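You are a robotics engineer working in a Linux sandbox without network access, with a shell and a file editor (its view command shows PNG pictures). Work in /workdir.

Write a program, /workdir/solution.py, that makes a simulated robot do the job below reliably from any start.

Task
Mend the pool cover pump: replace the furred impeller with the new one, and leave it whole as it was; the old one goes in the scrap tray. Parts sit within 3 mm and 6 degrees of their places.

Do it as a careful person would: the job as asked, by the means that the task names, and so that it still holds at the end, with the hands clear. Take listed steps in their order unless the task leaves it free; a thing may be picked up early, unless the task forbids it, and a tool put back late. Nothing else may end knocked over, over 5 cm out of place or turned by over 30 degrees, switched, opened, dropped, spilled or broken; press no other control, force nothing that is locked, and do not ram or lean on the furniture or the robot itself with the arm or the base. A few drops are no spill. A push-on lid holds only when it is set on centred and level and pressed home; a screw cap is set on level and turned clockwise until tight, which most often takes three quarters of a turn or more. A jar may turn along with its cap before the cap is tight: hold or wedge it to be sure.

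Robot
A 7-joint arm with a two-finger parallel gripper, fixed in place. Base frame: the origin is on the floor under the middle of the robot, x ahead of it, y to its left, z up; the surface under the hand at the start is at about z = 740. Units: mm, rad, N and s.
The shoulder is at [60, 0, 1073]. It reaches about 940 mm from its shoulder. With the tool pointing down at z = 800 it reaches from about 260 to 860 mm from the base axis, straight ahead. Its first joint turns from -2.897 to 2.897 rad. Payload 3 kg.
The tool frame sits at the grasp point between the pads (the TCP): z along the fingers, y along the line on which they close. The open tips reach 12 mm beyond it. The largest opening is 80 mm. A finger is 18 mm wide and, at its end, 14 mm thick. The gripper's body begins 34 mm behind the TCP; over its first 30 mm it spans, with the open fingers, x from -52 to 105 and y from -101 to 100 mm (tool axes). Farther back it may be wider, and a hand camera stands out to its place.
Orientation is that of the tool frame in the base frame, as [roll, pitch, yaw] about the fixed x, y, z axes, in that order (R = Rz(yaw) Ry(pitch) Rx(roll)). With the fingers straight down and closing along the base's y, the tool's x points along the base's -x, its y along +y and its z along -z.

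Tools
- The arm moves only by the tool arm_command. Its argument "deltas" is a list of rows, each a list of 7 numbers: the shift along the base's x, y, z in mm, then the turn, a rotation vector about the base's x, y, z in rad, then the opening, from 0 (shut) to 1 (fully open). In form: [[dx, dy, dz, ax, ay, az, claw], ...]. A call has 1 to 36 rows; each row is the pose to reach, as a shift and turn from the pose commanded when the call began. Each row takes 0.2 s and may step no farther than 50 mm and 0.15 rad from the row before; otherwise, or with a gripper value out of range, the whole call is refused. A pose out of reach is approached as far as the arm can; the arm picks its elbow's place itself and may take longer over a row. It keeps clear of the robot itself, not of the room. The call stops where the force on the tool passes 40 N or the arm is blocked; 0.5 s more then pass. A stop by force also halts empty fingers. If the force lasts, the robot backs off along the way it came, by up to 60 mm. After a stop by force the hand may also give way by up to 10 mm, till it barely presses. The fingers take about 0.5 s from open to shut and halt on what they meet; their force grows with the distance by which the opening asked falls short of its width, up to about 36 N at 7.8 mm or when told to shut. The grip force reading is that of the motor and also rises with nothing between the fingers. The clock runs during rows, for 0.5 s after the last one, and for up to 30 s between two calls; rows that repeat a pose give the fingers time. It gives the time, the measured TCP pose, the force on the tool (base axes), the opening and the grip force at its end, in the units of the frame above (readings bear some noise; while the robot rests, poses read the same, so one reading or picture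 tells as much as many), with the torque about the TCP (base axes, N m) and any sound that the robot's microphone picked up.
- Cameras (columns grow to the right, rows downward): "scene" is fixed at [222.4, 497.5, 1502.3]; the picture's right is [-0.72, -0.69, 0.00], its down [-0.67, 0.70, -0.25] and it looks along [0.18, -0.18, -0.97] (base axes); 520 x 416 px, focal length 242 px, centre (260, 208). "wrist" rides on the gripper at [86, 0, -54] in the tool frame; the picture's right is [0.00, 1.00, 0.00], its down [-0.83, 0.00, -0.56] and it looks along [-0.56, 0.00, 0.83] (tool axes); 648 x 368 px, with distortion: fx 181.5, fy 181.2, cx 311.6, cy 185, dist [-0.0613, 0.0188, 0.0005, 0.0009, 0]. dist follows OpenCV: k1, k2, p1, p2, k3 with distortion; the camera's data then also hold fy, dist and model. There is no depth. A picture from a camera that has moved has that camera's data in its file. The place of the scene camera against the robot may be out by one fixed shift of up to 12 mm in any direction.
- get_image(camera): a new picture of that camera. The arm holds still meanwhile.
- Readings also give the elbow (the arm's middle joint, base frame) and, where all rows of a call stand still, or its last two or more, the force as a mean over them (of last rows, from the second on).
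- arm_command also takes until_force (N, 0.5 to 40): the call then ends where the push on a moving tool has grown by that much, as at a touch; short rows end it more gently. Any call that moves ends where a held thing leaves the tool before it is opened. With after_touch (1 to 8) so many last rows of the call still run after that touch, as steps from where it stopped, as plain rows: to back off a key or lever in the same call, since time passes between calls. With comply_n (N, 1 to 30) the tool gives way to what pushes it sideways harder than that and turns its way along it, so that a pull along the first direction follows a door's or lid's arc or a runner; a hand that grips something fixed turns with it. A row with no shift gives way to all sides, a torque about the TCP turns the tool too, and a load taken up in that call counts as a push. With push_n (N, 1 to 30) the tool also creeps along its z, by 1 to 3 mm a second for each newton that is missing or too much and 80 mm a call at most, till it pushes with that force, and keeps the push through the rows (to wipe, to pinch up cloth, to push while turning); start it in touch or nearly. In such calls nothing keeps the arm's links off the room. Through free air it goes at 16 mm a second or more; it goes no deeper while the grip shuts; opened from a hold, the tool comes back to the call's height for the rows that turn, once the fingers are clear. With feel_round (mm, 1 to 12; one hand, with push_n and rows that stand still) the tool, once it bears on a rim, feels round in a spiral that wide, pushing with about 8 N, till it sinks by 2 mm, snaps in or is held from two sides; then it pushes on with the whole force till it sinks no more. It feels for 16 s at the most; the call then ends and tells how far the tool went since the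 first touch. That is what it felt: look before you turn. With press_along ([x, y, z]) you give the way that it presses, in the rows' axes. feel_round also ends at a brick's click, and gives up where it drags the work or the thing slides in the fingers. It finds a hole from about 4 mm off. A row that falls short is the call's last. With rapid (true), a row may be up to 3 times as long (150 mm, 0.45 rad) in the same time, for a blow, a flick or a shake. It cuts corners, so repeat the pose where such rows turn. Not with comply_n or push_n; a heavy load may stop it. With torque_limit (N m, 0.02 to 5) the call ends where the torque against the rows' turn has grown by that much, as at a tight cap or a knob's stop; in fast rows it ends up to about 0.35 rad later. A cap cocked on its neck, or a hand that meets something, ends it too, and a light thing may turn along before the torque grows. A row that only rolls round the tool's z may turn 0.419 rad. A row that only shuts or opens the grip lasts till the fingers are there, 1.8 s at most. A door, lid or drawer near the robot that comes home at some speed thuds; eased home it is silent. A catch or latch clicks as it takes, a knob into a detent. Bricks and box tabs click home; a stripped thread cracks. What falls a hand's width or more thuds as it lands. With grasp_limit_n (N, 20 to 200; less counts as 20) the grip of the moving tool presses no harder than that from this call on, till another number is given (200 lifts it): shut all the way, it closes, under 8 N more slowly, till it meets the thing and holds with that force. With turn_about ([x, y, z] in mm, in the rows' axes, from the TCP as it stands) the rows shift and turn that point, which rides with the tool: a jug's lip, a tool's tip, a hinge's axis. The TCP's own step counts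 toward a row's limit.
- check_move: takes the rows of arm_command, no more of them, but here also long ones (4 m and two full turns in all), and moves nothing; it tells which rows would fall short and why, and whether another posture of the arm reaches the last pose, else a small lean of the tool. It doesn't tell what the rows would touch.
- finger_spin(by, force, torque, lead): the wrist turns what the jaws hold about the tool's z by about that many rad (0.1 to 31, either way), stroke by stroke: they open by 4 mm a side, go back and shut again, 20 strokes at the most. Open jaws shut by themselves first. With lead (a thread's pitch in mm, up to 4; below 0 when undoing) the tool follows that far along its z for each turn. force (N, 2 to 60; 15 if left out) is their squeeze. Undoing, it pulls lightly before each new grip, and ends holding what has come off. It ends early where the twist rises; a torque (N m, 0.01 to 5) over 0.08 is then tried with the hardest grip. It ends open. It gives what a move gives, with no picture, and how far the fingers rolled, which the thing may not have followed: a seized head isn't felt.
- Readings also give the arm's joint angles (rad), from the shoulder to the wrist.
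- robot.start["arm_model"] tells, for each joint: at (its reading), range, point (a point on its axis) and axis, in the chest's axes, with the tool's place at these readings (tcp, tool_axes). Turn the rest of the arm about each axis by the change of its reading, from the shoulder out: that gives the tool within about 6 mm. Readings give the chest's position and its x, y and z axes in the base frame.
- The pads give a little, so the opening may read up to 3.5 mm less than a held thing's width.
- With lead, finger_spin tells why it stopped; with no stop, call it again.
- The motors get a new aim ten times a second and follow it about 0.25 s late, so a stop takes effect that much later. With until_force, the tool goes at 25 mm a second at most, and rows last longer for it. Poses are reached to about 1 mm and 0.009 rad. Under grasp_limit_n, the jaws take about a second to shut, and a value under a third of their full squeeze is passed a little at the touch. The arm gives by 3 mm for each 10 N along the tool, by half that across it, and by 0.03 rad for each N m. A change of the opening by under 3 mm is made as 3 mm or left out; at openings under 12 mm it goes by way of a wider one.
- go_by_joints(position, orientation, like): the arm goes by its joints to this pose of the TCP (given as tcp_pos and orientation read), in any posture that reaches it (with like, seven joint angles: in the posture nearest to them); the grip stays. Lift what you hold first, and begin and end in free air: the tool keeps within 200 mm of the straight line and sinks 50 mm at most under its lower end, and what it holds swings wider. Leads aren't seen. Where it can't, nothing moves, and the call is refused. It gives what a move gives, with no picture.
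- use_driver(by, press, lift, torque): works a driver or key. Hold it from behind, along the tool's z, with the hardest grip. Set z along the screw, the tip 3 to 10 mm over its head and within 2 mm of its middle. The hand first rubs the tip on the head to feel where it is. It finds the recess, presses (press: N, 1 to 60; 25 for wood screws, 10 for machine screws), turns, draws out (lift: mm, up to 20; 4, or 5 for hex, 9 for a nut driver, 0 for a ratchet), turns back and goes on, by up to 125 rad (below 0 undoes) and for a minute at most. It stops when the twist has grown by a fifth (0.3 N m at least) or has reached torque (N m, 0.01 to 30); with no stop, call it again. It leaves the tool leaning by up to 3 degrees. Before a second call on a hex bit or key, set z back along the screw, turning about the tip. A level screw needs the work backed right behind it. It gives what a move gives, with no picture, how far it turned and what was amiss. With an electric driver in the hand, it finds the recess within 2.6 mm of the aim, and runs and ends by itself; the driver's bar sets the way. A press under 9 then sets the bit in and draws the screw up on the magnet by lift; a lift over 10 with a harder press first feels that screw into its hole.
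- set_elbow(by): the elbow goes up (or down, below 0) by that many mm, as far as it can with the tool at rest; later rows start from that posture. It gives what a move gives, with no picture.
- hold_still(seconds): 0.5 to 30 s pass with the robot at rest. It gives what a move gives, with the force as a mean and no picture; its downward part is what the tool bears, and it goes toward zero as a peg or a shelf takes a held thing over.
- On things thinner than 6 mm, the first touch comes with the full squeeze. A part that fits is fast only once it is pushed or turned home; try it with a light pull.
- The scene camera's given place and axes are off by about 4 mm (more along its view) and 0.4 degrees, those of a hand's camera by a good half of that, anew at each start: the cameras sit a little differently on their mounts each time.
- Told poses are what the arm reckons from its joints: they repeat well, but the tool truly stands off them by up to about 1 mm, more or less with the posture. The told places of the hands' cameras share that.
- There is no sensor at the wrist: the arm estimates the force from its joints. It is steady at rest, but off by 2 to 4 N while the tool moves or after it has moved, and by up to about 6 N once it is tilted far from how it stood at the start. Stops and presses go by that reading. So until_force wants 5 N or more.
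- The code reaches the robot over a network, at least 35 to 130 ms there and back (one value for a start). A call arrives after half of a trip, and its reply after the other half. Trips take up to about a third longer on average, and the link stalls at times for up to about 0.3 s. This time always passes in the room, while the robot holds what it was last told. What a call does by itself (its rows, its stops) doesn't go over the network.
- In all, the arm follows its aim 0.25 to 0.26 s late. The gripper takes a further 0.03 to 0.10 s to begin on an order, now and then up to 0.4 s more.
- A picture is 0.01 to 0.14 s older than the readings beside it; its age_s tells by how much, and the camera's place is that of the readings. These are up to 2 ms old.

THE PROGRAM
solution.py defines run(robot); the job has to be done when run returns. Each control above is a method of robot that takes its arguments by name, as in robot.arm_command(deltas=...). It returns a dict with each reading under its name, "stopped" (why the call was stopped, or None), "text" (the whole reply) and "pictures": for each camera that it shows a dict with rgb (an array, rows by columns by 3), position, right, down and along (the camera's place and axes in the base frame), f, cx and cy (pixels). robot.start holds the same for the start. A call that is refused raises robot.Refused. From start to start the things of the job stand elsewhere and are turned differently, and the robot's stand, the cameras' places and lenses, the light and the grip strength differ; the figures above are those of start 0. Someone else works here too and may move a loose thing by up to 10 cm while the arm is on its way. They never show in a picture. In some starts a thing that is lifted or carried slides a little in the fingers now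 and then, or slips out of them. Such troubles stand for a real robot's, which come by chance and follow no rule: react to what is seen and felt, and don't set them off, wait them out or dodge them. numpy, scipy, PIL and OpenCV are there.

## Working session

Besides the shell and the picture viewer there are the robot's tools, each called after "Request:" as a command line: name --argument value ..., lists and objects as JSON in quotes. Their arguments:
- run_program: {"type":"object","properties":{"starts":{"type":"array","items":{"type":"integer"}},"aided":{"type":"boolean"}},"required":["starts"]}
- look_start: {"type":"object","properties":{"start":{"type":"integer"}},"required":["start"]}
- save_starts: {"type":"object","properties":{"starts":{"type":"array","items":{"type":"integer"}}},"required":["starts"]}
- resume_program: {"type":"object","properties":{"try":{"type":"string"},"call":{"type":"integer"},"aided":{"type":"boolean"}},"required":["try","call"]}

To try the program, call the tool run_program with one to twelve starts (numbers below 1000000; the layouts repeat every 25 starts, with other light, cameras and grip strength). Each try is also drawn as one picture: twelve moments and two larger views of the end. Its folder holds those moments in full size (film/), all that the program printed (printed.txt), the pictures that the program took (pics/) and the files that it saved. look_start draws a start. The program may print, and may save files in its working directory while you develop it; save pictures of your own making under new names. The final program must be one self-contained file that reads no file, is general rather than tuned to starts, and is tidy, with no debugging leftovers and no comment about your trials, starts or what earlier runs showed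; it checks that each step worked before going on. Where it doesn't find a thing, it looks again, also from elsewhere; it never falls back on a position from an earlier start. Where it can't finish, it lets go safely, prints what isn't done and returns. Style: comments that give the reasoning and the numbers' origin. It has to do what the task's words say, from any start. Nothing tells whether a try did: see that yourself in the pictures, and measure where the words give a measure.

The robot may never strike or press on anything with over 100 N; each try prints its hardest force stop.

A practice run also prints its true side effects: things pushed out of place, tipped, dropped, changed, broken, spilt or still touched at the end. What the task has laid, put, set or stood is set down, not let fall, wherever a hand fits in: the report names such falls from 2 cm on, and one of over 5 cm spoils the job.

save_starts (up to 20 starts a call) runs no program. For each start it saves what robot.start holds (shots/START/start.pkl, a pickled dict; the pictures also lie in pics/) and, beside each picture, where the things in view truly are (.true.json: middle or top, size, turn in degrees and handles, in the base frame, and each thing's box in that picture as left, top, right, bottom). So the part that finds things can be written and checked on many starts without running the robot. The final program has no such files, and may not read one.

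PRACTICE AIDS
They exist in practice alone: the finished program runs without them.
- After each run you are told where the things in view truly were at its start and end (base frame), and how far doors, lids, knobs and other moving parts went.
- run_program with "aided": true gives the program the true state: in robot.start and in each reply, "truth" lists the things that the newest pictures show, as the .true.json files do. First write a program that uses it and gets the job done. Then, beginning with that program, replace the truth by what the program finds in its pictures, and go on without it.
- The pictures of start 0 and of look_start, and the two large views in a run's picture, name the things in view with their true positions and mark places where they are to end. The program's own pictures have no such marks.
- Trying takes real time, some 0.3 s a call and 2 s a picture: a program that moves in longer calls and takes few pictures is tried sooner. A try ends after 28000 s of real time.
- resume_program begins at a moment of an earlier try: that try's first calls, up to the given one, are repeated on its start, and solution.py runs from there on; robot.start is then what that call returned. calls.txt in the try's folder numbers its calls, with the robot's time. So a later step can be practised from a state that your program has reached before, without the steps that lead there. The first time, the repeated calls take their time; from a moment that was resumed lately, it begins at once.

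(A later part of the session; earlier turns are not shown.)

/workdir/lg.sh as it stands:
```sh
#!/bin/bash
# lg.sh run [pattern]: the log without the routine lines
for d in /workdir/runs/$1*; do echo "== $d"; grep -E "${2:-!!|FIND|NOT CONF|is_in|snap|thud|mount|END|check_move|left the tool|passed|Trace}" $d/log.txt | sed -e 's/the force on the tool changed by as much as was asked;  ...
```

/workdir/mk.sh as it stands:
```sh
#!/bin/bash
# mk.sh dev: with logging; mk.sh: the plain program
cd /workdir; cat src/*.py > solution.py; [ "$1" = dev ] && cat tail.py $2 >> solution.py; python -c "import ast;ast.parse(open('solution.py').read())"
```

```bash
cd /workdir; cat src/g_job.py
```

```text
# ------------------------------------------------------------------ planning
# Where on its axis each part may be taken (height of the TCP over its foot, width there), best first.
# The cage goes by its knob, since a pad can catch in its slots; the chamber by its wall, since the foam is soft.
# An impeller goes by its wheel: deep where there is room, by the vanes alone in the well, or by its magnet.
WHEEL = ((45, 41), (50, 41), (55.5, 41), (57.5, 41), (20, 19))
GRIPS = {'cage': ((81, 21), (83, 21), (15, 65)), 'chamber': ((28, 57), (32, 57), (36, 57), (20, 57)),
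         'old impeller': WHEEL, 'new impeller': WHEEL}
HOVER = 48  # from this far over a grasp the camera sees the whole part beyond the fingers

# A place for a part: its cost in planning, where, the point under the part's middle, and its tilt (None: as it is).
Target = namedtuple('Target', 'cost where spot tilt')
Plan = namedtuple('Plan', 'grasp width opening release target')


def strain(az, lean, p):
    """The hand works best looking outward and leaning a little that way."""
    return ((lean - rad(10)) / rad(20)) ** 2 + ((az - outward(p)) / rad(60)) ** 2


def lean_for(tilt, part, tool):
    """The lean at which a tool that holds the part as it does now gives it that tilt."""
    tipped = math.atan2(part.R[:, 2] @ heading(tool.az), part.R[2, 2])
    return tool.lean + (0 if tilt is None else tipped - math.copysign(tilt, tipped))


class Planner(Scene):
    def __init__(self, robot):
        super().__init__(robot)
        self.home_yaw = {}  # how each part was turned on the pump

    def parking_spots(self, name, near, away_from=None):
        """Bare table close to near and well clear of everything else; the best few, with their costs."""
        along = np.cross(Z, ACROSS)
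        spots = np.array([BENCH + a * ACROSS + b * along for a in range(-180, 61, 15) for b in range(-450, 451, 15)])
        spots = spots[norm((spots - SHOULDER)[:, :2], axis=1) < 740]
        # Away from the bench's edge is better, since a part that tips over rolls.
        cost = norm(spots - near, axis=1) / 100 + np.maximum((BENCH - spots) @ ACROSS - 80, 0) / 50
        for thing in self.others(name):
            room = np.min([thing.distance(spots + up * Z) for up in (5, 30, 60)], axis=0)
            # The hand's body reaches 100 mm to each side, its open fingers 65; the body passes over low things.
            cost += np.maximum((75 if thing.name in ('tray', 'holder') else 110) - room, 0) / 10 + (room < 55) * 50
            # The new impeller tips over easily, and standing it up again takes more room.
            cost += np.maximum(200 - room, 0) / {'new impeller': 70, away_from: 5}.get(thing.name, np.inf)
        ring = spots + np.array([r * heading(rad(a)) for r in (25, 70) for a in range(0, 360, 45)])[:, None]
        bare = np.max([view.rather(TABLE, GREY, view.project(ring)) * view.inside(view.project(ring))
                       for view in self.overview], axis=0).mean(axis=0)
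        cost += 10 * np.maximum(0.7 - bare, 0)
        found = []
        while len(found) < 4:
            found.append((cost.min(), spots[np.argmin(cost)]))
            cost[norm(spots - found[-1][1], axis=1) < 90] = np.inf
        return found

    def targets(self, part, where, away_from):
        """Where the part may go now. What can't get there in one go is set on the table first, more upright."""
        spots = self.parking_spots(part.name, part.middle, away_from)
        found = []
        for rank, rest in enumerate(tilt for tilt in RESTS[part.name] if tilt == 0 or rad(tilt + 25) < part.tilt):
            # Let go 15 degrees short, a part settles by itself; not so an impeller on its narrow foot.
            for short in (0, 15) if part.tilt > rad(30) and (rest or 'impeller' not in part.name) else (0,):
                found += [Target(30 + 40 * rank + short + cost, 'table', spot, rad(rest + short)) for cost, spot in spots]
        found += [Target(150 + cost, 'table', spot, None) for cost, spot in spots if norm(flat(spot - part.middle)) > 50]
        if where == 'pump' and part.tilt < rad(30):
            found.append(Target(0, where, self.seated(part.name).p, 0))
        if where == 'tray':
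            tray, tilt = self.things['tray'], 0 if part.tilt < rad(30) else None
            found += [Target((abs(a) + abs(b)) / 40, where, tray.p + tray.R @ (a, b, 4), tilt)
                      for a in (-24, 0, 24) for b in (-16, 0, 16)]
        return found

    def grasps(self, part):
        """Each way to take the part, whatever is in the way: (cost, pose, width, whether it can be tipped so)."""
        if part.tilt > rad(9):
            ways = bearing(part.R[:, 2]) + np.radians((0, 180))
        elif 'impeller' in part.name:  # the pads close on two opposite vanes
            ways = part.yaw + np.radians(range(90, 450, 60))
        else:
            ways = outward(part.p) + np.radians(range(0, 360, 20))
        holds = [(3 * rank, part.at(height), width, ways, True)
                 for rank, (height, width) in enumerate(GRIPS[part.name])]
        if abs(part.tilt - rad(90)) < rad(25):
            # A lying part is safer a little way up between the pads; a short one can also be taken end to end.
            holds += [(cost - 2, p - 5 * Z, *rest) for cost, p, *rest in holds]
            if part.name != 'cage':
                holds.append((15, part.middle, 62, ways + rad(90), False))
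        for cost, p, width, ways, tips in holds:
            for way, lean in itertools.product(ways, np.radians(range(-65, 61, 5))):
                pose = Pose(p, unwound(way, p), lean)
                if pose.in_reach() and pose.shifted(70 * Z).in_reach():
                    yield cost + strain(pose.az, lean, p), pose, width, tips

    def turns(self, part, grasp, target):
        """The hand's headings and lean that give the part the target's tilt, and on the pump its old turn."""
        lean, ways = lean_for(target.tilt, part, grasp), outward(target.spot) + np.radians((0, -45, 45, -90, 90, 180))
        if target.where == 'pump':
            ways = grasp.az + self.things['pump'].yaw + self.home_yaw[part.name] - part.yaw
            ways += np.radians(range(0, 360, 60) if 'impeller' in part.name else (0,))
        # A part that is left lying is easiest to stand up with its axis across the arm.
        ahead = (target.tilt != 0 and target.where == 'table') * (part.R[:, 2] @ heading(grasp.az))
        for az in (unwound(way, target.spot) for way in ways) if abs(lean) < rad(76) else ():
            yield strain(az, lean, target.spot) + 8 * abs(ahead * math.cos(az - outward(target.spot))), az, lean

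    def landing(self, target, az, lean):
        """The tool pose in which the held part rests on the target."""
        pose = Pose(np.zeros(3), az, lean)
        part = self.carried(pose)
        pose = pose.shifted(target.spot - flat(part.middle) - (part.p[2] if part.tilt < rad(3) else part.lowest) * Z)
        if target.where == 'pump' and 'impeller' in part.name:
            # The fingertips can't follow into the collar. The last few mm the impeller slides down its well alone.
            tips = 12 * math.cos(lean) + 9 * abs(math.sin(lean))
            pose = pose.at_height(max(pose.p[2], TABLE_Z + ENTRY[part.name] + 2 + tips))
        return pose

    def room_to_open(self, pose, part, width):
        """An opening with which the hand can go straight down to pose, round the part, and up again; or None."""
        others = [thing for thing in self.things.values() if thing.name != part.name]

        def fits(gap, ups):
            return all(hand.lowest > TABLE_Z + 2 and hand.clears(part, 0.5) and all(hand.clears(t, 2) for t in others)
                       for hand in (pose.shifted(up * Z).hand(gap) for up in ups))

        if pose.in_reach() and fits(width + 6, (0,)):
            gaps = (min(gap, FULL_OPENING) for gap in (width + 22, width + 12, 70) if gap > width)
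            return next((gap for gap in gaps if fits(gap, (0, 7, 16, 28, 45, 70))), None)
        return None

    def plan(self, part, where, away_from=None):
        """The cheapest pair of grasp and release that is clear of everything and that the arm can do; or None."""
        targets, grasps = self.targets(part, where, away_from), list(self.grasps(part))
        options = sorted((cost + target.cost + extra, k, n, az, lean)
                         for k, (cost, grasp, _, tips) in enumerate(grasps)
                         for n, target in enumerate(targets) if tips or target.tilt is None
                         for extra, az, lean in self.turns(part, grasp, target))
        openings, refusals = {}, 0
        for _, k, n, az, lean in options:
            _, grasp, width, _ = grasps[k]
            if k not in openings:
                openings[k] = self.room_to_open(grasp, part, width)
            if not openings[k]:
                continue
            self.hold(part, grasp)
            release = self.landing(targets[n], az, lean)
            result, self.held = self.carried(release), None
            if not (release.shifted(70 * Z).in_reach() and self.room_to_open(release, result, width)):
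                continue
            if self.arm.can_pass([pose.shifted(up * Z) for pose in (grasp, release) for up in (70, 0, 70)]):
                return Plan(grasp, width, openings[k], release, targets[n])
            refusals += 1
            if refusals % 3 == 0:  # most likely it is the grasp that is at fault
                openings[k] = None
            if refusals > 40:
                break
        return None


# ------------------------------------------------------------------ handling the parts
PRESS = 35  # push fits take up to about 25 N, the force reading may be 6 N off, and a move stops at 40 N


class Hands(Planner):
    def __init__(self, robot):
        super().__init__(robot)
        self.placed = None  # the part that the hand has just put where it belongs
        self.lost = None  # a part that has fallen, as it was last known

    def refresh(self, name):
        """Look at a part from where the hand is; False if it is not about where it was thought to be."""
        before, view = self.things[name].copy(), self.look()
        if self.on_pump(before):
            pump = self.things['pump'].copy()
            self.update('pump', view)
            moved = self.things['pump'].R @ pump.R.T
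            self.things[name] = Thing(name, self.things['pump'].p + moved @ (before.p - pump.p), moved @ before.R)
        self.update(name, view)
        now = self.things[name]
        return norm(now.middle - before.middle) < 7 and now.R[:, 2] @ before.R[:, 2] > math.cos(rad(12))

    def approach(self, name, where, away_from=None):
        """Go over the part, till two looks agree on where it is. Gives the plan, or None if there is none."""
        settled = False
        for _ in range(6):
            plan = self.plan(self.things[name], where, away_from)
            if plan:
                self.arm.opening = plan.opening
                self.travel(plan.grasp.shifted(HOVER * Z))
            if settled or not plan:
                return plan
            settled = self.refresh(name)
        raise Mishap(f"the {name} keeps moving")

    def grasp(self, name, plan):
        part = self.things[name]
        self.arm.lower(plan.grasp.p[2], force=8)
        if self.arm.p[2] > plan.grasp.p[2] + 4:
            raise Mishap(f"the fingers met something over the {name}")

        # A last look with the part between the open fingers; from this close it is good to a fraction of a mm.
        self.confirm(name, [self.look()])
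        shift = flat(self.things[name].middle - part.middle + plan.grasp.p - self.arm.p)
        if norm(shift) > 6 or self.things[name].R[:, 2] @ part.R[:, 2] < math.cos(rad(15)):
            raise Mishap(f"the {name} isn't between the fingers")
        if norm(shift) > 0.8:
            self.arm.follow([self.arm.pose.shifted(shift)], 2, until_force=8)
        self.arm.open_to(0)
        if not 0.6 * plan.width < self.arm.gap < plan.width + 6:
            self.arm.open_to(plan.opening)
            raise Mishap(f"the fingers didn't close on the {name} as they should")
        self.hold(self.things.pop(name), self.arm)

    def lift(self):
        """The first 14 mm slowly: a push fit lets go within them, and the load must then be the part's alone."""
        start = self.arm.pose
        if not self.arm.follow([start.shifted(14 * Z)], 2) or self.arm.push < -12:
            self.arm.follow([start], 2)
            self.release(self.arm.gap + 20)
            raise Mishap("the part didn't come free")

    def release(self, opening):
        """Open, and rise to where the part can be seen."""
        self.things[self.held.name], self.held = self.carried(self.arm), None
        self.arm.open_to(opening)
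        self.arm.move(self.arm.pose.shifted(HOVER * Z), step=12)

    def aim(self, target):
        """The landing pose for the part as it now sits in the hand."""
        pose = self.arm.pose
        landing = self.landing(target, pose.az, lean_for(target.tilt, self.carried(self.arm), pose))
        if abs(landing.lean - pose.lean) < rad(3) or landing.in_reach() and self.is_free(landing.hand(self.arm.gap), 1):
            return landing
        return self.landing(target, pose.az, pose.lean)

    def set_down(self, target, pose, width):
        """Carry the part to its place on the table or in the tray, and let go once it touches."""
        name = self.held.name
        self.travel(pose.shifted(36 * Z))
        view = self.look()
        self.check_hold(view)
        if target.where == 'tray':
            tray = self.things['tray'].copy()
            self.update('tray', view)
            target = target._replace(spot=self.things['tray'].p + self.things['tray'].R @ ((target.spot - tray.p) @ tray.R))
        landing = self.aim(target)
        self.travel(landing.shifted(24 * Z))
        if self.arm.lower(landing.p[2], beyond=25):
            raise Mishap(f"the {name} touched nothing")
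        if self.arm.p[2] > landing.p[2] + 15:  # more than a slide in the fingers would explain
            self.check_hold(self.look())
            if self.carried(self.arm).lowest > target.spot[2] + 8:
                raise Mishap(f"something is in the {name}'s way")
        self.release(self.room_to_open(self.arm.pose.shifted(2 * Z), self.carried(self.arm), width) or width + 12)
        self.update(name, self.look())

    def insert(self, target, pose):
        """Lower the held part onto its seat. Where it catches on a rim, try again a little to each side."""
        name = self.held.name

        def over_entry(tool, by):
            return tool.shifted((TABLE_Z + ENTRY[name] + by - self.carried(tool).p[2]) * Z)

        # The fits leave about 2 mm of play, and the pictures are least sure along the camera's heading.
        for ahead, left in ((0, 0), (0, 0), (1.6, 0), (-1.6, 0), (0, 1.6), (0, -1.6), (3, 0), (-3, 0)):
            self.travel(over_entry(pose, 18))
            view = self.look()
            self.check_hold(view)
            self.update('pump', view)
            target = target._replace(spot=self.seated(name).p + turn(Z, pose.az) @ (ahead, left, 0))
            pose = self.aim(target)
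            self.travel(over_entry(pose, 18))
            self.arm.move(self.arm.pose.shifted(flat(target.spot - self.carried(self.arm).p)), step=2)
            self.arm.lower(pose.p[2], beyond=0 if 'impeller' in name else 4)
            if self.is_in(name):
                return
        raise Mishap(f"the {name} won't go onto its seat")

    def is_in(self, name):
        """After lowering: is the held part on its seat, and if it is a push fit, has it snapped home?"""
        # An impeller is safe once half its magnet is in the well. A chamber that has caught stands 4 mm high.
        seat = self.seated(name).p[2]
        limit = seat + (18 if 'impeller' in name else 3)
        if self.carried(self.arm).p[2] > limit:
            self.check_hold(self.look())  # an early touch may only mean that it has slid down in the fingers
            if self.carried(self.arm).p[2] > limit + 2:
                return False
        if 'impeller' not in name:
            if self.arm.p[2] - seat > GRIPS[name][0][0] + 9:
                return True  # too little of it is left between the pads to press by; it is taken anew
            if not self.arm.press(PRESS):
                return False
        self.placed = name
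        return True

    def handle(self, name, where, away_from=None):
        """One move of the part toward where it is wanted; False if I see no way to take it."""
        plan = self.approach(name, where, away_from)
        if not plan:
            return False
        self.grasp(name, plan)
        self.placed = None
        self.lift()
        if plan.target.where == 'pump':
            self.insert(plan.target, plan.release)
            self.release(min(plan.width + 20, FULL_OPENING))
            self.refresh(name)
        else:
            self.set_down(plan.target, plan.release, plan.width)
            self.placed = name if plan.target.where == 'tray' else None
        return True

    def bring(self, name, where):
        """Move the part toward where it is wanted, or else make room for that."""
        if self.handle(name, where):
            return
        part = self.things[name]
        for other in sorted(self.others(name), key=lambda thing: norm(thing.middle - part.middle)):
            if other.name in GRIPS and other.lowest < TABLE_Z + 20 and not self.in_tray(other) and not other.clears(part, 150):
                if self.handle(other.name, 'table', away_from=name):
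                    return
        self.lost = part
        raise Mishap(f"I see no way to take the {name}")

    def in_tray(self, part):
        tray = self.things['tray']
        inside = (part.middle - tray.p) @ tray.R
        return abs(inside[0]) < 56 and abs(inside[1]) < 46 and part.lowest < TABLE_Z + 10

    def recover(self):
        """After a mishap: put down what is still held, or note what has fallen, and rise clear."""
        self.arm.wait(3)  # what fell may still be rolling
        if self.held and self.arm.gap > SHUT:
            self.arm.follow([self.arm.pose.shifted(20 * Z)], 4)
            self.arm.unflip()
            target = Target(0, 'table', self.parking_spots(self.held.name, self.arm.p)[0][1], None)
            pose = self.landing(target, outward(target.spot), 0.0)
            return self.set_down(target, pose, self.arm.gap)
        if self.held:
            self.lost, self.held = self.carried(self.arm), None
        self.withdraw()

    def withdraw(self):
        if self.arm.gap < SHUT:
            self.arm.open_to(30)
        self.arm.follow([self.arm.pose.at_height(min(self.arm.p[2] + 70, 1045))], 12)
        self.arm.open_to(FULL_OPENING)
        self.arm.unflip()

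    def let_go(self):
        """Whatever state things are in: leave nothing in the hand, and the hand clear."""
        with contextlib.suppress(Mishap, Stuck, self.robot.Refused):
            if self.held:
                self.recover()
        with contextlib.suppress(Mishap, self.robot.Refused):
            if self.held:
                self.arm.lower(TABLE_Z + 12)
                self.release(min(self.arm.gap + 20, FULL_OPENING))
        with contextlib.suppress(Mishap, self.robot.Refused):
            self.withdraw()


# ------------------------------------------------------------------ the job
class Job(Hands):
    """Each step does one move at most and gives True once a look has shown that it is done."""

    def loosen(self, name):
        """From now on this part is a thing of its own."""
        if self.fast and self.fast[-1].name == name:
            self.fast.pop()
            self.things[name] = self.seated(name)
            self.reshape_pump()

    def take_off(self, name):
        self.loosen(name)
        self.home_yaw[name] = 0.0
        if self.things[name].lowest < TABLE_Z + 20:
            return True
        self.bring(name, 'table')

    def scrap(self, name):
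        self.loosen(name)
        if 'new impeller' not in self.home_yaw:
            self.approach(name, 'tray')
            self.home_yaw['new impeller'] = self.things[name].yaw - self.things['pump'].yaw
        if self.in_tray(self.things[name]):  # if it fell in, it is set down properly where the fingers can get at it
            return self.placed == name or not self.handle(name, 'tray')
        self.bring(name, 'tray')

    def put_on(self, name):
        part, pump = self.things[name], self.things['pump']
        if self.placed == name and norm(part.p - self.seated(name).p) < 3 and part.tilt < rad(6):
            self.fast.append(Thing(name, SEAT[name] * Z, pump.R.T @ self.things.pop(name).R))
            self.reshape_pump()
            return True
        self.bring(name, 'pump')

    def attempt(self, step, *names):
        failed = False
        for _ in range(24):
            try:
                if failed:
                    self.recover()
                failed = False
                if self.lost:
                    self.find(self.lost.name, self.lost.middle, [self.look()])
                    self.lost = None
                if step(*names):
                    return
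            except (Mishap, self.robot.Refused) as mishap:
                print(f"{mishap}; trying again")
                failed = True
        raise Stuck("it failed too often")

    def mend(self):
        self.todo = [("find the things", self.take_stock), ("take off the cage", self.take_off, 'cage'),
                     ("take off the chamber", self.take_off, 'chamber'),
                     ("put the old impeller in the tray", self.scrap, 'old impeller'),
                     ("fit the new impeller", self.put_on, 'new impeller'),
                     ("refit the chamber", self.put_on, 'chamber'), ("refit the cage", self.put_on, 'cage')]
        while self.todo:
            self.attempt(*self.todo[0][1:])
            self.todo.pop(0)


def run(robot):
    job = Job(robot)
    try:
        job.mend()
        print("The pump is mended.")
    except Stuck as reason:
        print(f"Stopped: {reason}. Not done: {'; '.join(step[0] for step in job.todo)}.")
    job.let_go()
```

```bash
cd /workdir; ./mk.sh dev inj.py
```

```text
(no output)
```

Request:
run_program --starts '[16,17,19,21,22,23]' --aided true

```text
start 16: the program ran to its end; ended at 463 s after 199 calls; force stops 0; side effects: none; picture: runs/020_start16/film.png
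truly, at the start (base frame, mm): pool cover pump middle [325.0, 596.0, 787.0], turned -72.0 degrees; new impeller middle [370.0, 453.0, 770.0], turned 89.0 degrees; filter foam middle [322.0, 604.0, 874.0], turned -72.0 degrees; pump chamber middle [322.0, 604.0, 858.0], turned -72.0 degrees; strainer cage middle [322.0, 604.0, 871.0], turned -72.0 degrees; scrap top [205.0, 785.0, 744.0], turned -45.0 degrees
truly, at the end (base frame, mm): pool cover pump middle [325.0, 595.0, 787.0], turned -73.0 degrees; new impeller middle [520.0, 346.0, 771.0], turned -3.0 degrees; filter foam middle [410.0, 494.0, 767.0], turned -155.0 degrees; pump chamber middle [417.0, 480.0, 768.0], turned -65.0 degrees; strainer cage middle [132.0, 661.0, 782.0], turned -55.0 degrees; furred impeller middle [232.0, 788.0, 761.0], turned -93.0 degrees; scrap top [206.0, 784.0, 744.0], turned -45.0 degrees
the arm didn't get there (out of reach); trying again
the fingers are empty; trying again
the fingers are empty; trying again
the fingers are empty; trying again
Stopped: I can't find the new impeller. Not done: fit the new impeller; refit the chamber; refit the cage.

start 17: the program ran to its end; ended at 252 s after 149 calls; force stops 0; side effects: none; picture: runs/020_start17/film.png
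truly, at the start (base frame, mm): pool cover pump middle [553.0, 597.0, 787.0], turned -30.0 degrees; new impeller middle [695.0, 438.0, 770.0], turned 37.0 degrees; strainer cage middle [545.0, 601.0, 871.0], turned -30.0 degrees; scrap top [346.0, 714.0, 744.0], turned -45.0 degrees
truly, at the end (base frame, mm): pool cover pump middle [553.0, 596.0, 787.0], turned -30.0 degrees; pump chamber middle [545.0, 601.0, 858.0], turned -30.0 degrees; strainer cage middle [545.0, 601.0, 871.0], turned -35.0 degrees; furred impeller middle [347.0, 713.0, 775.0], turned -22.0 degrees; scrap top [346.0, 714.0, 744.0], turned -45.0 degrees; leaflet middle [729.0, 782.0, 873.0], turned -58.0 degrees; impeller holder middle [643.0, 403.0, 756.0], turned -45.0 degrees; scrap tray middle [346.0, 714.0, 752.0], turned -45.0 degrees
The pump is mended.

start 19: the program ran to its end; ended at 347 s after 202 calls; force stops 0; side effects: none; picture: runs/020_start19/film.png
truly, at the start (base frame, mm): pool cover pump middle [457.0, 583.0, 787.0], turned -46.0 degrees; new impeller middle [617.0, 548.0, 770.0], turned -76.0 degrees; filter foam middle [451.0, 589.0, 874.0], turned -46.0 degrees; strainer cage middle [451.0, 590.0, 871.0], turned -46.0 degrees; scrap top [276.0, 714.0, 744.0], turned -45.0 degrees
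truly, at the end (base frame, mm): pool cover pump middle [457.0, 583.0, 787.0], turned -46.0 degrees; pump chamber middle [451.0, 590.0, 858.0], turned 46.0 degrees; strainer cage middle [451.0, 590.0, 871.0], turned -46.0 degrees; furred impeller middle [275.0, 716.0, 775.0], turned -84.0 degrees; scrap top [274.0, 716.0, 744.0], turned -45.0 degrees; leaflet middle [556.0, 821.0, 873.0], turned -46.0 degrees; scrap tray middle [274.0, 716.0, 752.0], turned -45.0 degrees; impeller holder middle [573.0, 403.0, 756.0], turned -45.0 degrees
the fingers are empty; trying again
the fingers are empty; trying again
The pump is mended.

start 21: the program ran to its end; ended at 762 s after 390 calls; force stops 0; side effects: none; picture: runs/020_start21/film.png
truly, at the start (base frame, mm): pool cover pump middle [435.0, 548.0, 787.0], turned -14.0 degrees; new impeller middle [623.0, 528.0, 770.0], turned -31.0 degrees; filter foam middle [427.0, 551.0, 874.0], turned -14.0 degrees; pump chamber middle [427.0, 551.0, 858.0], turned -14.0 degrees; strainer cage middle [427.0, 551.0, 871.0], turned -14.0 degrees; scrap top [311.0, 750.0, 744.0], turned -45.0 degrees; impeller holder middle [608.0, 439.0, 756.0], turned -45.0 degrees
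truly, at the end (base frame, mm): pool cover pump middle [435.0, 548.0, 787.0], turned -14.0 degrees; filter foam middle [427.0, 550.0, 874.0], turned 122.0 degrees; pump chamber middle [427.0, 551.0, 858.0], turned 106.0 degrees; strainer cage middle [488.0, 702.0, 773.0], turned -71.0 degrees; furred impeller middle [311.0, 750.0, 775.0], turned -18.0 degrees; scrap top [309.0, 751.0, 744.0], turned -45.0 degrees; scrap tray middle [309.0, 751.0, 752.0], turned -45.0 degrees; leaflet middle [751.0, 663.0, 873.0], turned -40.0 degrees; impeller holder middle [608.0, 439.0, 756.0], turned -45.0 degrees
the fingers are empty; trying again
the fingers are empty; trying again
I see no way to take the cage; trying again
I see no way to take the cage; trying again
I see no way to take the cage; trying again
I see no way to take the cage; trying again
I see no way to take the cage; trying again
I see no way to take the cage; trying again
I see no way to take the cage; trying again
I see no way to take the cage; trying again
I see no way to take the cage; trying again
I see no way to take the cage; trying again
I see no way to take the cage; trying again
I see no way to take the cage; trying again
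I see no way to take the cage; trying again
I see no way to take the cage; trying again
I see no way to take the cage; trying again
I see no way to take the cage; trying again
I see no way to take the cage; trying again
I see no way to take the cage; trying again
I see no way to take the cage; trying again
I see no way to take the cage; trying again
I see no way to take the cage; trying again
I see no way to take the cage; trying again
I see no way to take the cage; trying again
Stopped: it failed too often. Not done: refit the cage.

start 22: the program ran to its end; ended at 660 s after 305 calls; force stops 0; side effects: cp old was dropped, not set down; picture: runs/020_start22/film.png
truly, at the start (base frame, mm): pool cover pump middle [384.0, 592.0, 787.0], turned -100.0 degrees; new impeller middle [655.0, 463.0, 770.0], turned -57.0 degrees; filter foam middle [386.0, 601.0, 874.0], turned -100.0 degrees; pump chamber middle [386.0, 601.0, 858.0], turned -100.0 degrees; strainer cage middle [386.0, 601.0, 871.0], turned -100.0 degrees; scrap top [240.0, 750.0, 744.0], turned -45.0 degrees; impeller holder middle [537.0, 439.0, 756.0], turned -45.0 degrees
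truly, at the end (base frame, mm): pool cover pump middle [384.0, 592.0, 787.0], turned -100.0 degrees; new impeller middle [655.0, 463.0, 770.0], turned -57.0 degrees; filter foam middle [109.0, 684.0, 785.0], turned -72.0 degrees; pump chamber middle [109.0, 683.0, 770.0], turned -76.0 degrees; strainer cage middle [428.0, 387.0, 782.0], turned -115.0 degrees; furred impeller middle [307.0, 582.0, 757.0], turned -15.0 degrees; scrap top [238.0, 752.0, 744.0], turned -46.0 degrees; scrap tray middle [238.0, 752.0, 752.0], turned -46.0 degrees; impeller holder middle [537.0, 439.0, 756.0], turned -45.0 degrees; leaflet middle [662.0, 782.0, 873.0], turned -30.0 degrees
the fingers are empty; trying again
I see no way to take the old impeller; trying again
I see no way to take the old impeller; trying again
I see no way to take the old impeller; trying again
I see no way to take the old impeller; trying again
I see no way to take the old impeller; trying again
I see no way to take the old impeller; trying again
I see no way to take the old impeller; trying again
I see no way to take the old impeller; trying again
I see no way to take the old impeller; trying again
I see no way to take the old impeller; trying again
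I see no way to take the old impeller; trying again
I see no way to take the old impeller; trying again
I see no way to take the old impeller; trying again
I see no way to take the old impeller; trying again
I see no way to take the old impeller; trying again
I see no way to take the old impeller; trying again
I see no way to take the old impeller; trying again
I see no way to take the old impeller; trying again
I see no way to take the old impeller; trying again
I see no way to take the old impeller; trying again
I see no way to take the old impeller; trying again
Stopped: it failed too often. Not done: put the old impeller in the tray; fit the new impeller; refit the chamber; refit the cage.

start 23: the program ran to its end; ended at 358 s after 242 calls; force stops 0; side effects: none; picture: runs/020_start23/film.png
truly, at the start (base frame, mm): pool cover pump middle [480.0, 654.0, 787.0], turned -95.0 degrees; new impeller middle [445.0, 479.0, 770.0], turned -83.0 degrees; strainer cage middle [481.0, 663.0, 871.0], turned -95.0 degrees; scrap top [276.0, 714.0, 744.0], turned -45.0 degrees
truly, at the end (base frame, mm): pool cover pump middle [480.0, 654.0, 787.0], turned -95.0 degrees; new impeller middle [445.0, 479.0, 770.0], turned -83.0 degrees; filter foam middle [480.0, 663.0, 874.0], turned -95.0 degrees; pump chamber middle [480.0, 663.0, 858.0], turned -95.0 degrees; strainer cage middle [262.0, 487.0, 773.0], turned -48.0 degrees; scrap top [276.0, 714.0, 744.0], turned -45.0 degrees; leaflet middle [658.0, 803.0, 873.0], turned -38.0 degrees; impeller holder middle [573.0, 403.0, 756.0], turned -45.0 degrees
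the fingers are empty; trying again
the arm didn't get there (out of reach); trying again
I see no way to take the chamber; trying again
the arm didn't get there (out of reach); trying again
the arm didn't get there (out of reach); trying again
the arm didn't get there (out of reach); trying again
the arm didn't get there (out of reach); trying again
the arm didn't get there (out of reach); trying again
the arm didn't get there (out of reach); trying again
the arm didn't get there (out of reach); trying again
the arm didn't get there (out of reach); trying again
the arm didn't get there (out of reach); trying again
the arm didn't get there (out of reach); trying again
the arm didn't get there (out of reach); trying again
the arm didn't get there (out of reach); trying again
the arm didn't get there (out of reach); trying again
the arm didn't get there (out of reach); trying again
the arm didn't get there (out of reach); trying again
the arm didn't get there (out of reach); trying again
the arm didn't get there (out of reach); trying again
the arm didn't get there (out of reach); trying again
the arm didn't get there (out of reach); trying again
the arm didn't get there (out of reach); trying again
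the arm didn't get there (out of reach); trying again
the arm didn't get there (out of reach); trying again
the arm didn't get there (out of reach); trying again
Stopped: it failed too often. Not done: take off the chamber; put the old impeller in the tray; fit the new impeller; refit the chamber; refit the cage.
```

```bash
cd /workdir; ./lg.sh 020_start16 '.' 210 | tail -60; ./lg.sh 020_start23 '.' 260 | head -50
```

```text
 100.9  picked chamber [ 4.6  1.2 28.3] gap 57.2
 100.9    #45  ['heard: pop'] z 866.2 F [0.0, 1.3, -1.0] gap 67.3
 100.9 DROP chamber off pump [-0.2  0.2 96. ] vel [ 0.  0. 10.] tilt 0 -> (array([  0.6,   1.1, 119.4]), 0, 'went 1')
 107.3    #49  ['heard: snap'] z 864.5 F [-2.3, -7.5, 16.7] gap 57.2
 112.2    move to [322.3 604.2 912.6] az0 l10 ended [321.6 603.2 903.7] az0 l10 [0.937, 0.473, 0.234, 1.936, -0.195, 0.578, 0.129] []
 112.2 !! #51 lift Mishap("the arm didn't get there (out of reach)")
 118.6 HANDLE #54 chamber table 
 118.6  plan chamber [321.1 604.1 863.8] az0 l10 w 57 79 -> table 0.0 [586.9 396.  768. ] az-0 l10
 120.5  v14 keep pump p[321.5 603.9 739.7] tilt0 yaw-72 ERR[-0.7 -0.7  0.1] true tilt 0 yaw -72.0
 120.5  v14 keep chamber p[321.1 602.7 829.5] tilt2 yaw-72 ERR[-0.8 -0.5  1.5] true tilt 0 yaw -72.0
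 120.5  plan chamber [321.4 603.7 855.6] az-0 l10 w 57 79 -> table 0.0 [586.9 396.  768. ] az0 l10
 122.5  v15 keep pump p[321.7 603.9 739.8] tilt0 yaw-72 ERR[-0.5 -0.7  0.3] true tilt 0 yaw -72.0
 122.5  v15 keep chamber p[321.4 603.5 827.5] tilt2 yaw-72 ERR[-0.3  0.3 -0.5] true tilt 0 yaw -72.0
 122.5  plan chamber [321.5 603.9 855.8] az-0 l10 w 57 79 -> table 0.0 [586.9 396.  768. ] az0 l10
 128.7  v16 keep chamber p[322.1 604.6 827.4] tilt2 yaw-72 ERR[-0.6 -0.1 -0.6] true tilt 0 yaw -72.0
 131.0  picked chamber [ 4.9  1.2 27.3] gap 57.6
 131.0    #68  ['heard: pop'] z 869.1 F [-0.6, 0.3, -0.9] gap 57.4
 132.9 DROP chamber off pump [ 38.  -30.6 131.5] vel [ 66.5 -52.    0. ] tilt 0 -> (array([  95.3, -123.9,   28.2]), 90, 'went 110')
 139.9 !! #72 travel Mishap('the fingers are empty')
 148.1 FIND chamber
 157.0  v19 keep chamber p[427.8 450.9 769.7] tilt94 yaw115 ERR[-1.4 -1.8 -0.3] true tilt 90 yaw -55.0
 157.0  plan old impeller [321.8 603.8 849.8] az11 l10 w 41 63 -> tray 0 [204.2 783.5 798.3] az0 l10
 163.8  v20 keep pump p[321.6 603.4 739.7] tilt0 yaw-72 ERR[-0.6 -0.2  0.2] true tilt 0 yaw -73.0
 163.8  v20 keep old impeller p[322.5 605.9 794.4] tilt3 yaw-73 ERR[-0.5  0.4 -0.2] true tilt 0 yaw -73.0
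 163.8  plan old impeller [321.  603.5 849.7] az11 l10 w 41 63 -> tray 0 [204.2 783.5 798.3] az-0 l10
 165.8 HANDLE #86 old impeller tray 
 165.8  plan old impeller [321.  603.5 849.7] az11 l10 w 41 63 -> tray 0 [204.2 783.5 798.3] az-0 l10
 167.5  v21 keep pump p[321.7 603.3 739.5] tilt0 yaw-73 ERR[-0.6 -0.3 -0. ] true tilt 0 yaw -73.0
 167.5  v21 keep old impeller p[321.1 605.8 793. ] tilt2 yaw-72 ERR[-0.7  0.7 -1.5] true tilt 0 yaw -73.0
 167.5  plan old impeller [321.2 603.5 849.5] az11 l10 w 41 63 -> tray 0 [204.2 783.5 798.3] az-0 l10
 173.4  v22 keep old impeller p[320.9 602.9 793.5] tilt2 yaw-73 ERR[-0.7 -0.1 -1. ] true tilt 0 yaw -73.0
 175.7  picked old impeller [ 9.7  0.4 54.6] gap 40.3
 177.7 DROP old impeller off pump [-117.9  179.9   39.4] vel [-53.4  81.4   0. ] tilt 0 -> (array([-89.7, 184.7,  21.5]), 74, 'went 29')
 186.8 !! #101 travel Mishap('the fingers are empty')
 194.9 FIND old impeller
 204.4  v25 keep old impeller p[203.2 781.4 751.9] tilt73 yaw-1 ERR[-0.2 -1.  -0.2] true tilt 74 yaw -93.0
 204.4 HANDLE #110 old impeller tray 
 204.4  NO PLAN old impeller p[202.9 781.3 751.9] tilt74 yaw-1 ERR[-0.3 -0.8 -0.6] true tilt 74 yaw -93.0
 204.4 HANDLE #110 new impeller pump 
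 204.4  plan new impeller [369.1 451.8 785. ] az-58 l-5 w 41 63 -> pump 0 [321.8 603.2 849.7] az11 l-5
 214.2  v26 keep new impeller p[276.3 422.2 748.6] tilt73 yaw28 ERR[ 0.2 -1.3  0.4] true tilt 74 yaw 102.0
 214.2  plan new impeller [322.  436.2 762.9] az138 l0 w 41 63 -> table 0.0 [512.7 342.9 790. ] az-45 l-74
 228.4  v27 keep new impeller p[274.1 422.6 746.6] tilt73 yaw28 ERR[-1.7 -1.9 -1.4] true tilt 74 yaw 102.0
 228.4  plan new impeller [316.9 434.  761.5] az-44 l25 w 41 63 -> table None [504.2 354.1 761.5] az89 l25
 243.6  v28 keep new impeller p[277.2 422.1 750.4] tilt77 yaw-2 ERR[ 1.6 -1.2  0.2] true tilt 74 yaw 102.0
 245.9  picked new impeller [44.9 -0.7 -7.1] gap 40.7
 255.5  v29 hold [44.8  0.8 -6.7] new impeller p[529.8 319.2 783.8] tilt74 yaw110 ERR[-2.6  0.1  0.1] true tilt 74 yaw -149.0 gap 40.5
 258.4    #134 stopped in row 8: TOUCH [] z 761.8 F [-0.2, 2.7, 2.4] gap 40.5
 263.4  v30 keep new impeller p[522.9 312.  750.1] tilt77 yaw139 ERR[-2.4  0.4  0.1] true tilt 74 yaw 120.0
 263.4 HANDLE #137 new impeller pump 
 263.4  plan new impeller [486.7 334.  761.6] az111 l-35 w 41 63 -> table 0.0 [512.6 343.  785. ] az-45 l39
 271.4  v31 keep new impeller p[523.8 310.8 745.7] tilt72 yaw139 ERR[-1.1 -1.2 -1.9] true tilt 74 yaw 120.0
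 271.4  plan new impeller [488.  332.7 761.6] az111 l-35 w 41 63 -> table 0.0 [512.6 343.  785. ] az-45 l39
 276.9  v32 keep new impeller p[524.3 310.4 746.8] tilt72 yaw137 ERR[-0.4 -1.5 -0.6] true tilt 74 yaw 120.0
 279.3  picked new impeller [27.5  0.1 35.2] gap 40.3
 292.5 DROP new impeller off pump [ 170.5 -258.6   34.1] vel [ 0.   0.  38.5] tilt 28 -> (array([ 198.3, -257.3,   31.5]), 0, 'went 28')
 300.9 !! #154 travel Mishap('the fingers are empty')
 309.1 FIND new impeller
 448.2 !! #197 find Stuck("I can't find the new impeller")
 463.4 END cpu 120 pics 50
== /workdir/runs/020_start23
  36.5  v7 keep tray p[276.  713.9 739.4] tilt0 yaw-45 ERR[-0.  -0.1 -0.6] true tilt None yaw -45.0
  36.5  v7 keep holder p[571.8 403.7 739.8] tilt0 yaw45 ERR[-1.2  0.7 -0.2] true tilt 0 yaw -45.0
  36.5  v7 keep new impeller p[444.1 478.5 739.4] tilt1 yaw-23 ERR[-1.2 -0.1 -0.1] true tilt 0 yaw -83.0
  36.5 mount [ 0.6  1.6 -1.5] [ 0.1 -0.  -0. ] pump p[479.6 663.3 739.6] tilt0 yaw-95 ERR[-1.2  0.3  0.1] true tilt 0 yaw -95.0 MISSING ['pump', 'tray', 'holder', 'new impeller']
  36.5 HANDLE #15 cage table 
  36.5  plan cage [479.6 663.3 908.6] az-0 l10 w 21 43 -> table 0.0 [300.5 555.1 821. ] az-0 l10
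  75.3  v8 keep pump p[479.8 663.1 739.6] tilt0 yaw-95 ERR[-1.   0.1  0.1] true tilt 0 yaw -95.0
  75.3  v8 keep cage p[479.5 663.1 827.4] tilt0 yaw-95 ERR[-1.3  0.3 -1.1] true tilt 0 yaw -95.0
  75.3  plan cage [479.5 663.1 908.6] az-0 l10 w 21 43 -> table 0.0 [300.5 555.1 821. ] az-0 l10
  81.5  v9 keep cage p[479.8 663.2 827.5] tilt0 yaw-95 ERR[-1.2  0.3 -1. ] true tilt 0 yaw -95.0
  84.0  picked cage [13.9  0.4 80.8] gap 20.7
  84.0    #27  ['heard: pop'] z 923.2 F [0.4, 0.1, -0.3] gap 20.7
  86.1 DROP cage off pump [-75.  -44.4 155.4] vel [-74.5 -45.1 -50. ] tilt 0 -> (array([-217.8, -176.1,   33.4]), 90, 'went 194')
  94.0 !! #31 travel Mishap('the fingers are empty')
 102.6 FIND cage
 109.2    move to [671.5 631.8 919.9] az0 l30 ended [619.6 627.8 949.5] az1 l11 [0.862, 1.185, -0.063, 0.543, 0.065, 1.225, -0.026] ['out of reach, approached as far as the arm can: row 15 (row 15: the arm is stretched; short by 19.0 mm and 0.017 rad)']
 109.2 !! #37 travel Mishap("the arm didn't get there (out of reach)")
 115.3 FIND cage
 120.4  v12 keep cage p[723.9 696.  778.5] tilt99 yaw44 ERR[492.5 237.9  -0.9] true tilt 90 yaw -48.0
 120.4 HANDLE #43 chamber table 
 120.4    check_move row 1: the arm is stretched; short by 1.0 mm 
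 120.4    check_move row 1: the arm is stretched; short by 1.0 mm 
 120.4    check_move row 1: the arm is stretched; short by 1.0 mm 
 120.4    check_move row 1: the arm is stretched; short by 1.0 mm 
 120.4    check_move row 1: the arm is stretched; short by 1.0 mm 
 120.4    check_move row 1: the arm is stretched; short by 1.0 mm 
 120.4    check_move row 1: the arm is stretched; short by 1.0 mm 
 120.4    check_move row 1: the arm is stretched; short by 1.0 mm 
 120.4    check_move row 1: the arm is stretched; short by 1.0 mm 
 120.4    check_move row 1: the arm is stretched; short by 1.0 mm 
 120.4    check_move row 1: the arm is stretched; short by 1.0 mm 
 120.4    check_move row 1: the arm is stretched; short by 1.0 mm 
 120.4    check_move row 1: the arm is stretched; short by 1.0 mm 
 120.4    check_move row 1: the arm is stretched; short by 1.0 mm 
 120.4    check_move row 1: the arm is stretched; short by 1.0 mm 
 120.4    check_move row 1: the arm is stretched; short by 1.0 mm 
 120.4    check_move row 1: the arm is stretched; short by 1.0 mm 
 120.4    check_move row 1: the arm is stretched; short by 1.0 mm 
 120.4    check_move row 1: the arm is stretched; short by 1.0 mm 
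 120.4    check_move row 1: the arm is stretched; short by 1.0 mm 
 120.4    check_move row 1: the arm is stretched; short by 1.0 mm 
 120.4    check_move row 1: the arm is stretched; short by 1.0 mm 
 120.4    check_move row 1: the arm is stretched; short by 1.0 mm 
 120.4    check_move row 1: the arm is stretched; short by 1.0 mm 
 120.4    check_move row 1: the arm is stretched; short by 1.0 mm 
 120.4    check_move row 1: the arm is stretched; short by 1.0 mm 
 120.4    check_move row 1: the arm is stretched; short by 1.0 mm 
 120.4    check_move row 1: the arm is stretched; short by 1.0 mm 
 120.4    check_move row 1: the arm is stretched; short by 1.0 mm 
```

```bash
cd /workdir; ./lg.sh 020_start21 '!!|FIND|NOT CONF|NO PLAN|DROP|plan|move to|check_move' 210 | head -40; ./lg.sh 020_start22 '!!|FIND|NOT CONF|NO PLAN|DROP|plan|move to|check_move' 210 | head -20; ./lg.sh 020_start19 '!!|FIND|NOT CONF|NO PLAN|DROP|plan|move to|check_move' 210 | head -40
```

```text
== /workdir/runs/020_start21
  32.5  plan cage [426.6 549.9 908.4] az0 l10 w 21 43 -> table 0.0 [268.7 608.1 821. ] az0 l10
  68.2  plan cage [426.6 550.3 908.6] az-0 l10 w 21 43 -> table 0.0 [268.7 608.1 821. ] az-0 l10
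  90.2  plan chamber [426.4 550.4 855.6] az0 l10 w 57 79 -> table 0.0 [470.2 364.2 768. ] az-0 l10
  94.1  plan chamber [426.8 549.6 855.8] az0 l10 w 57 79 -> table 0.0 [470.2 364.2 768. ] az-0 l10
 103.8 DROP chamber off pump [  26.1 -108.5   61.1] vel [  6.  -25.8 -66.7] tilt 0 -> (array([ -47.6, -142.9,   28.2]), 90, 'went 81')
 112.2 !! #48 travel Mishap('the fingers are empty')
 120.4 FIND chamber
 129.3  plan old impeller [426.6 549.9 849.8] az20 l10 w 41 63 -> tray 0 [312.1 749.1 798.7] az-0 l10
 134.9  plan old impeller [426.6 549.7 849.8] az20 l10 w 41 63 -> tray 0 [312.1 749.1 798.7] az-0 l10
 136.9  plan old impeller [426.6 549.7 849.8] az20 l10 w 41 63 -> tray 0 [312.1 749.1 798.7] az-0 l10
 138.6  plan old impeller [426.7 549.8 849.8] az19 l10 w 41 63 -> tray 0 [312.1 749.1 798.7] az-0 l10
 160.8  plan new impeller [622.7 526.1 785. ] az17 l10 w 41 63 -> pump 0 [426.6 550.4 850.4] az20 l10
 166.6  plan new impeller [622.6 526.8 785. ] az15 l10 w 41 63 -> pump 0 [426.6 550.4 850.4] az20 l10
 188.4  plan chamber [376.9 405.4 764. ] az-30 l5 w 57 79 -> table None [437.  376.2 764. ] az-90 l5
 195.1  plan chamber [379.7 406.5 764. ] az-30 l5 w 57 79 -> table None [439.8 373.3 764. ] az-90 l5
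 215.9  plan chamber [434.  379.4 769. ] az-92 l30 w 57 79 -> table 0.0 [555.1 300.5 776. ] az-45 l-60
 218.3  plan chamber [433.9 379.4 769. ] az-88 l30 w 57 79 -> table 0.0 [555.1 300.5 776. ] az-45 l-60
 224.0  v31 NOT CONFIRMED chamber chamber p[460.2 354.8 769. ] tilt90 yaw137 ERR[-0.7  1.3  1. ] true tilt 90 yaw -135.0
 244.2  plan chamber [559.2 300.5 768. ] az-80 l10 w 57 79 -> pump 0 [426.7 550.1 856. ] az75 l10
 250.3  plan chamber [559.9 300.4 768. ] az-80 l10 w 57 79 -> pump 0 [426.7 550.1 856. ] az75 l10
 278.7 DROP chamber off pump [-0.1 -0.4 89.1] vel [0.  0.  9.7] tilt 0 -> (array([  0.6,   0.9, 118.1]), 0, 'went 1')
 287.6  plan cage [269.5 607.6 821. ] az-0 l10 w 21 43 -> pump 0 [426.  550.3 908.9] az0 l10
 292.4  plan cage [269.4 607.5 821. ] az-0 l10 w 21 43 -> pump 0 [426.  550.3 908.9] az0 l10
 301.8 DROP cage off pump [-84.   30.3 140.7] vel [26.2 -9.6 91.7] tilt 0 -> (array([ 62.1, 151.7,  33.1]), 90, 'went 190')
 309.6 !! #180 travel Mishap('the fingers are empty')
 318.0 FIND cage
 330.4  NO PLAN cage p[527.7 715.1 772.5] tilt90 yaw-161 ERR[-0.5 -0.7 -0.5] true tilt 90 yaw -71.0
 330.4 !! #190 bring Mishap('I see no way to take the cage')
 340.9 FIND cage
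 351.1  NO PLAN cage p[527.8 715.1 772.5] tilt90 yaw-161 ERR[-0.4 -0.7 -0.5] true tilt 90 yaw -71.0
 351.1 !! #199 bring Mishap('I see no way to take the cage')
 360.7 FIND cage
 370.3  NO PLAN cage p[527.9 715.  772.5] tilt90 yaw-161 ERR[-0.3 -0.9 -0.5] true tilt 90 yaw -71.0
 370.3 !! #208 bring Mishap('I see no way to take the cage')
 379.6 FIND cage
 390.0  NO PLAN cage p[528.1 714.8 772.5] tilt90 yaw-161 ERR[-0.1 -0.8 -0.5] true tilt 90 yaw -71.0
 390.0 !! #217 bring Mishap('I see no way to take the cage')
 399.7 FIND cage
 408.8  NO PLAN cage p[528.  714.9 772.5] tilt90 yaw-161 ERR[-0.3 -0.8 -0.5] true tilt 90 yaw -71.0
== /workdir/runs/020_start22
  33.9  plan cage [385.1 599.5 908.9] az0 l10 w 21 43 -> table 0.0 [417.2 417.2 821. ] az0 l10
  69.9  plan cage [385.3 599.4 908.9] az-0 l10 w 21 43 -> table 0.0 [417.2 417.2 821. ] az-0 l10
  94.1  plan chamber [385.4 599.6 855.9] az0 l10 w 57 79 -> table 0.0 [215.7 597.5 768. ] az-0 l10
  98.4  plan chamber [386.  599.5 855.9] az0 l10 w 57 79 -> table 0.0 [215.7 597.5 768. ] az-0 l10
 121.7  plan old impeller [385.6 599.8 849.9] az-11 l10 w 41 63 -> tray 0 [240.3 748.5 799. ] az-0 l10
 126.1  plan old impeller [385.7 599.5 850.1] az-12 l10 w 41 63 -> tray 0 [240.3 748.5 799. ] az-0 l10
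 128.3  plan old impeller [385.7 599.5 850.1] az-12 l10 w 41 63 -> tray 0 [240.3 748.5 799. ] az-0 l10
 130.1  plan old impeller [386.  599.4 850.1] az-11 l10 w 41 63 -> tray 0 [240.3 748.5 799. ] az-0 l10
 141.2 DROP old impeller off pump [-57.8  60.3  77.9] vel [-17.4  17.7 -66.7] tilt 0 -> (array([-78.8, -17.8,  16.9]), 75, 'went 81')
 149.1 !! #74 travel Mishap('the fingers are empty')
 157.8 FIND old impeller
 170.6  NO PLAN old impeller p[318.6 607.3 749.1] tilt74 yaw-114 ERR[-0.4 -1.5  0.6] true tilt 75 yaw -15.0
 170.6  plan chamber [215.6 597.3 768. ] az-0 l10 w 57 79 -> table 0.0 [109.6 682.4 768. ] az0 l10
 178.4  plan chamber [215.2 596.9 768. ] az-0 l10 w 57 79 -> table 0.0 [109.6 682.4 768. ] az0 l10
 200.1  NO PLAN old impeller p[318.6 607.3 749.1] tilt74 yaw-114 ERR[-0.4 -1.5  0.6] true tilt 75 yaw -15.0
 200.1  plan cage [416.5 416.9 821. ] az0 l10 w 21 43 -> table 0.0 [427.8 385.4 821. ] az0 l10
 208.0  plan cage [416.6 416.7 821. ] az0 l10 w 21 43 -> table 0.0 [427.8 385.4 821. ] az0 l10
 228.3  NO PLAN old impeller p[318.6 607.3 749.1] tilt74 yaw-114 ERR[-0.4 -1.5  0.6] true tilt 75 yaw -15.0
 228.3 !! #123 bring Mishap('I see no way to take the old impeller')
== /workdir/runs/020_start19
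  33.8  plan cage [450.2 590.4 908.3] az0 l10 w 21 43 -> table 0.0 [438.4 396.  821. ] az0 l10
  68.7  plan cage [449.9 591.3 908.4] az-0 l10 w 21 43 -> table 0.0 [438.4 396.  821. ] az-0 l10
  90.5  plan chamber [449.7 591.  855.5] az0 l10 w 57 79 -> table 0.0 [268.7 544.5 768. ] az-0 l10
  94.7  plan chamber [449.8 591.6 855.6] az-0 l10 w 57 79 -> table 0.0 [268.7 544.5 768. ] az0 l10
 105.0 DROP chamber off pump [-99.4 -25.4  96.4] vel [-82.  -20.9 -50. ] tilt 0 -> (array([-127. ,  -71.7,   28.4]), 90, 'went 54')
 112.9 !! #49 travel Mishap('the fingers are empty')
 120.9 FIND chamber
 130.6  plan old impeller [450.  590.7 849.6] az-13 l10 w 41 63 -> tray 0 [275.9 714.7 798.2] az-0 l10
 136.7  plan old impeller [449.1 591.4 849.7] az-13 l10 w 41 63 -> tray 0 [275.9 714.7 798.2] az-0 l10
 138.7  plan old impeller [449.1 591.4 849.7] az-13 l10 w 41 63 -> tray 0 [275.9 714.7 798.2] az-0 l10
 140.3  plan old impeller [449.  590.9 849.7] az-13 l10 w 41 63 -> tray 0 [275.9 714.7 798.2] az-0 l10
 150.6 DROP old impeller off pump [-112.9   80.4   44.1] vel [-62.1  44.5   0. ] tilt 0 -> (array([-113.9,   83.2,   31.3]), 25, 'went 3')
 159.5 !! #78 travel Mishap('the fingers are empty')
 167.7 FIND old impeller
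 177.2  plan old impeller [331.8 680.1 782.7] az65 l-5 w 41 63 -> tray 0 [276.  714.7 787.7] az0 l19
 183.2  plan old impeller [331.3 680.6 781.4] az63 l-5 w 41 63 -> tray 0 [276.  714.7 787.7] az0 l20
 204.8  plan new impeller [615.3 548.7 785. ] az31 l0 w 41 63 -> pump 0 [449.9 590.8 849. ] az-13 l-0
 211.5  plan new impeller [615.7 547.2 785. ] az31 l0 w 41 63 -> pump 0 [449.9 590.8 849. ] az-13 l-0
 234.9  plan chamber [318.4 514.6 764. ] az-12 l10 w 57 79 -> table 15 [327.3 467.1 780.5] az91 l-65
 238.5  plan chamber [318.  513.9 764. ] az-14 l10 w 57 79 -> table 15 [327.3 467.1 780.5] az91 l-65
 267.2  plan chamber [318.5 473.1 772.9] az70 l0 w 57 79 -> pump 0 [449.7 590.2 859.6] az63 l-15
 272.6  plan chamber [319.4 469.8 768. ] az40 l10 w 57 79 -> pump 0 [449.7 590.2 855.6] az29 l10
 276.6  plan chamber [319.2 470.4 768. ] az0 l5 w 57 79 -> pump 0 [449.7 590.2 855.6] az-11 l5
 309.0  plan cage [438.7 395.4 821. ] az-0 l10 w 21 43 -> pump 0 [450.2 590.5 909. ] az-0 l10
 313.0  plan cage [438.3 395.4 821. ] az-0 l10 w 21 43 -> pump 0 [450.2 590.5 909. ] az-0 l10
```

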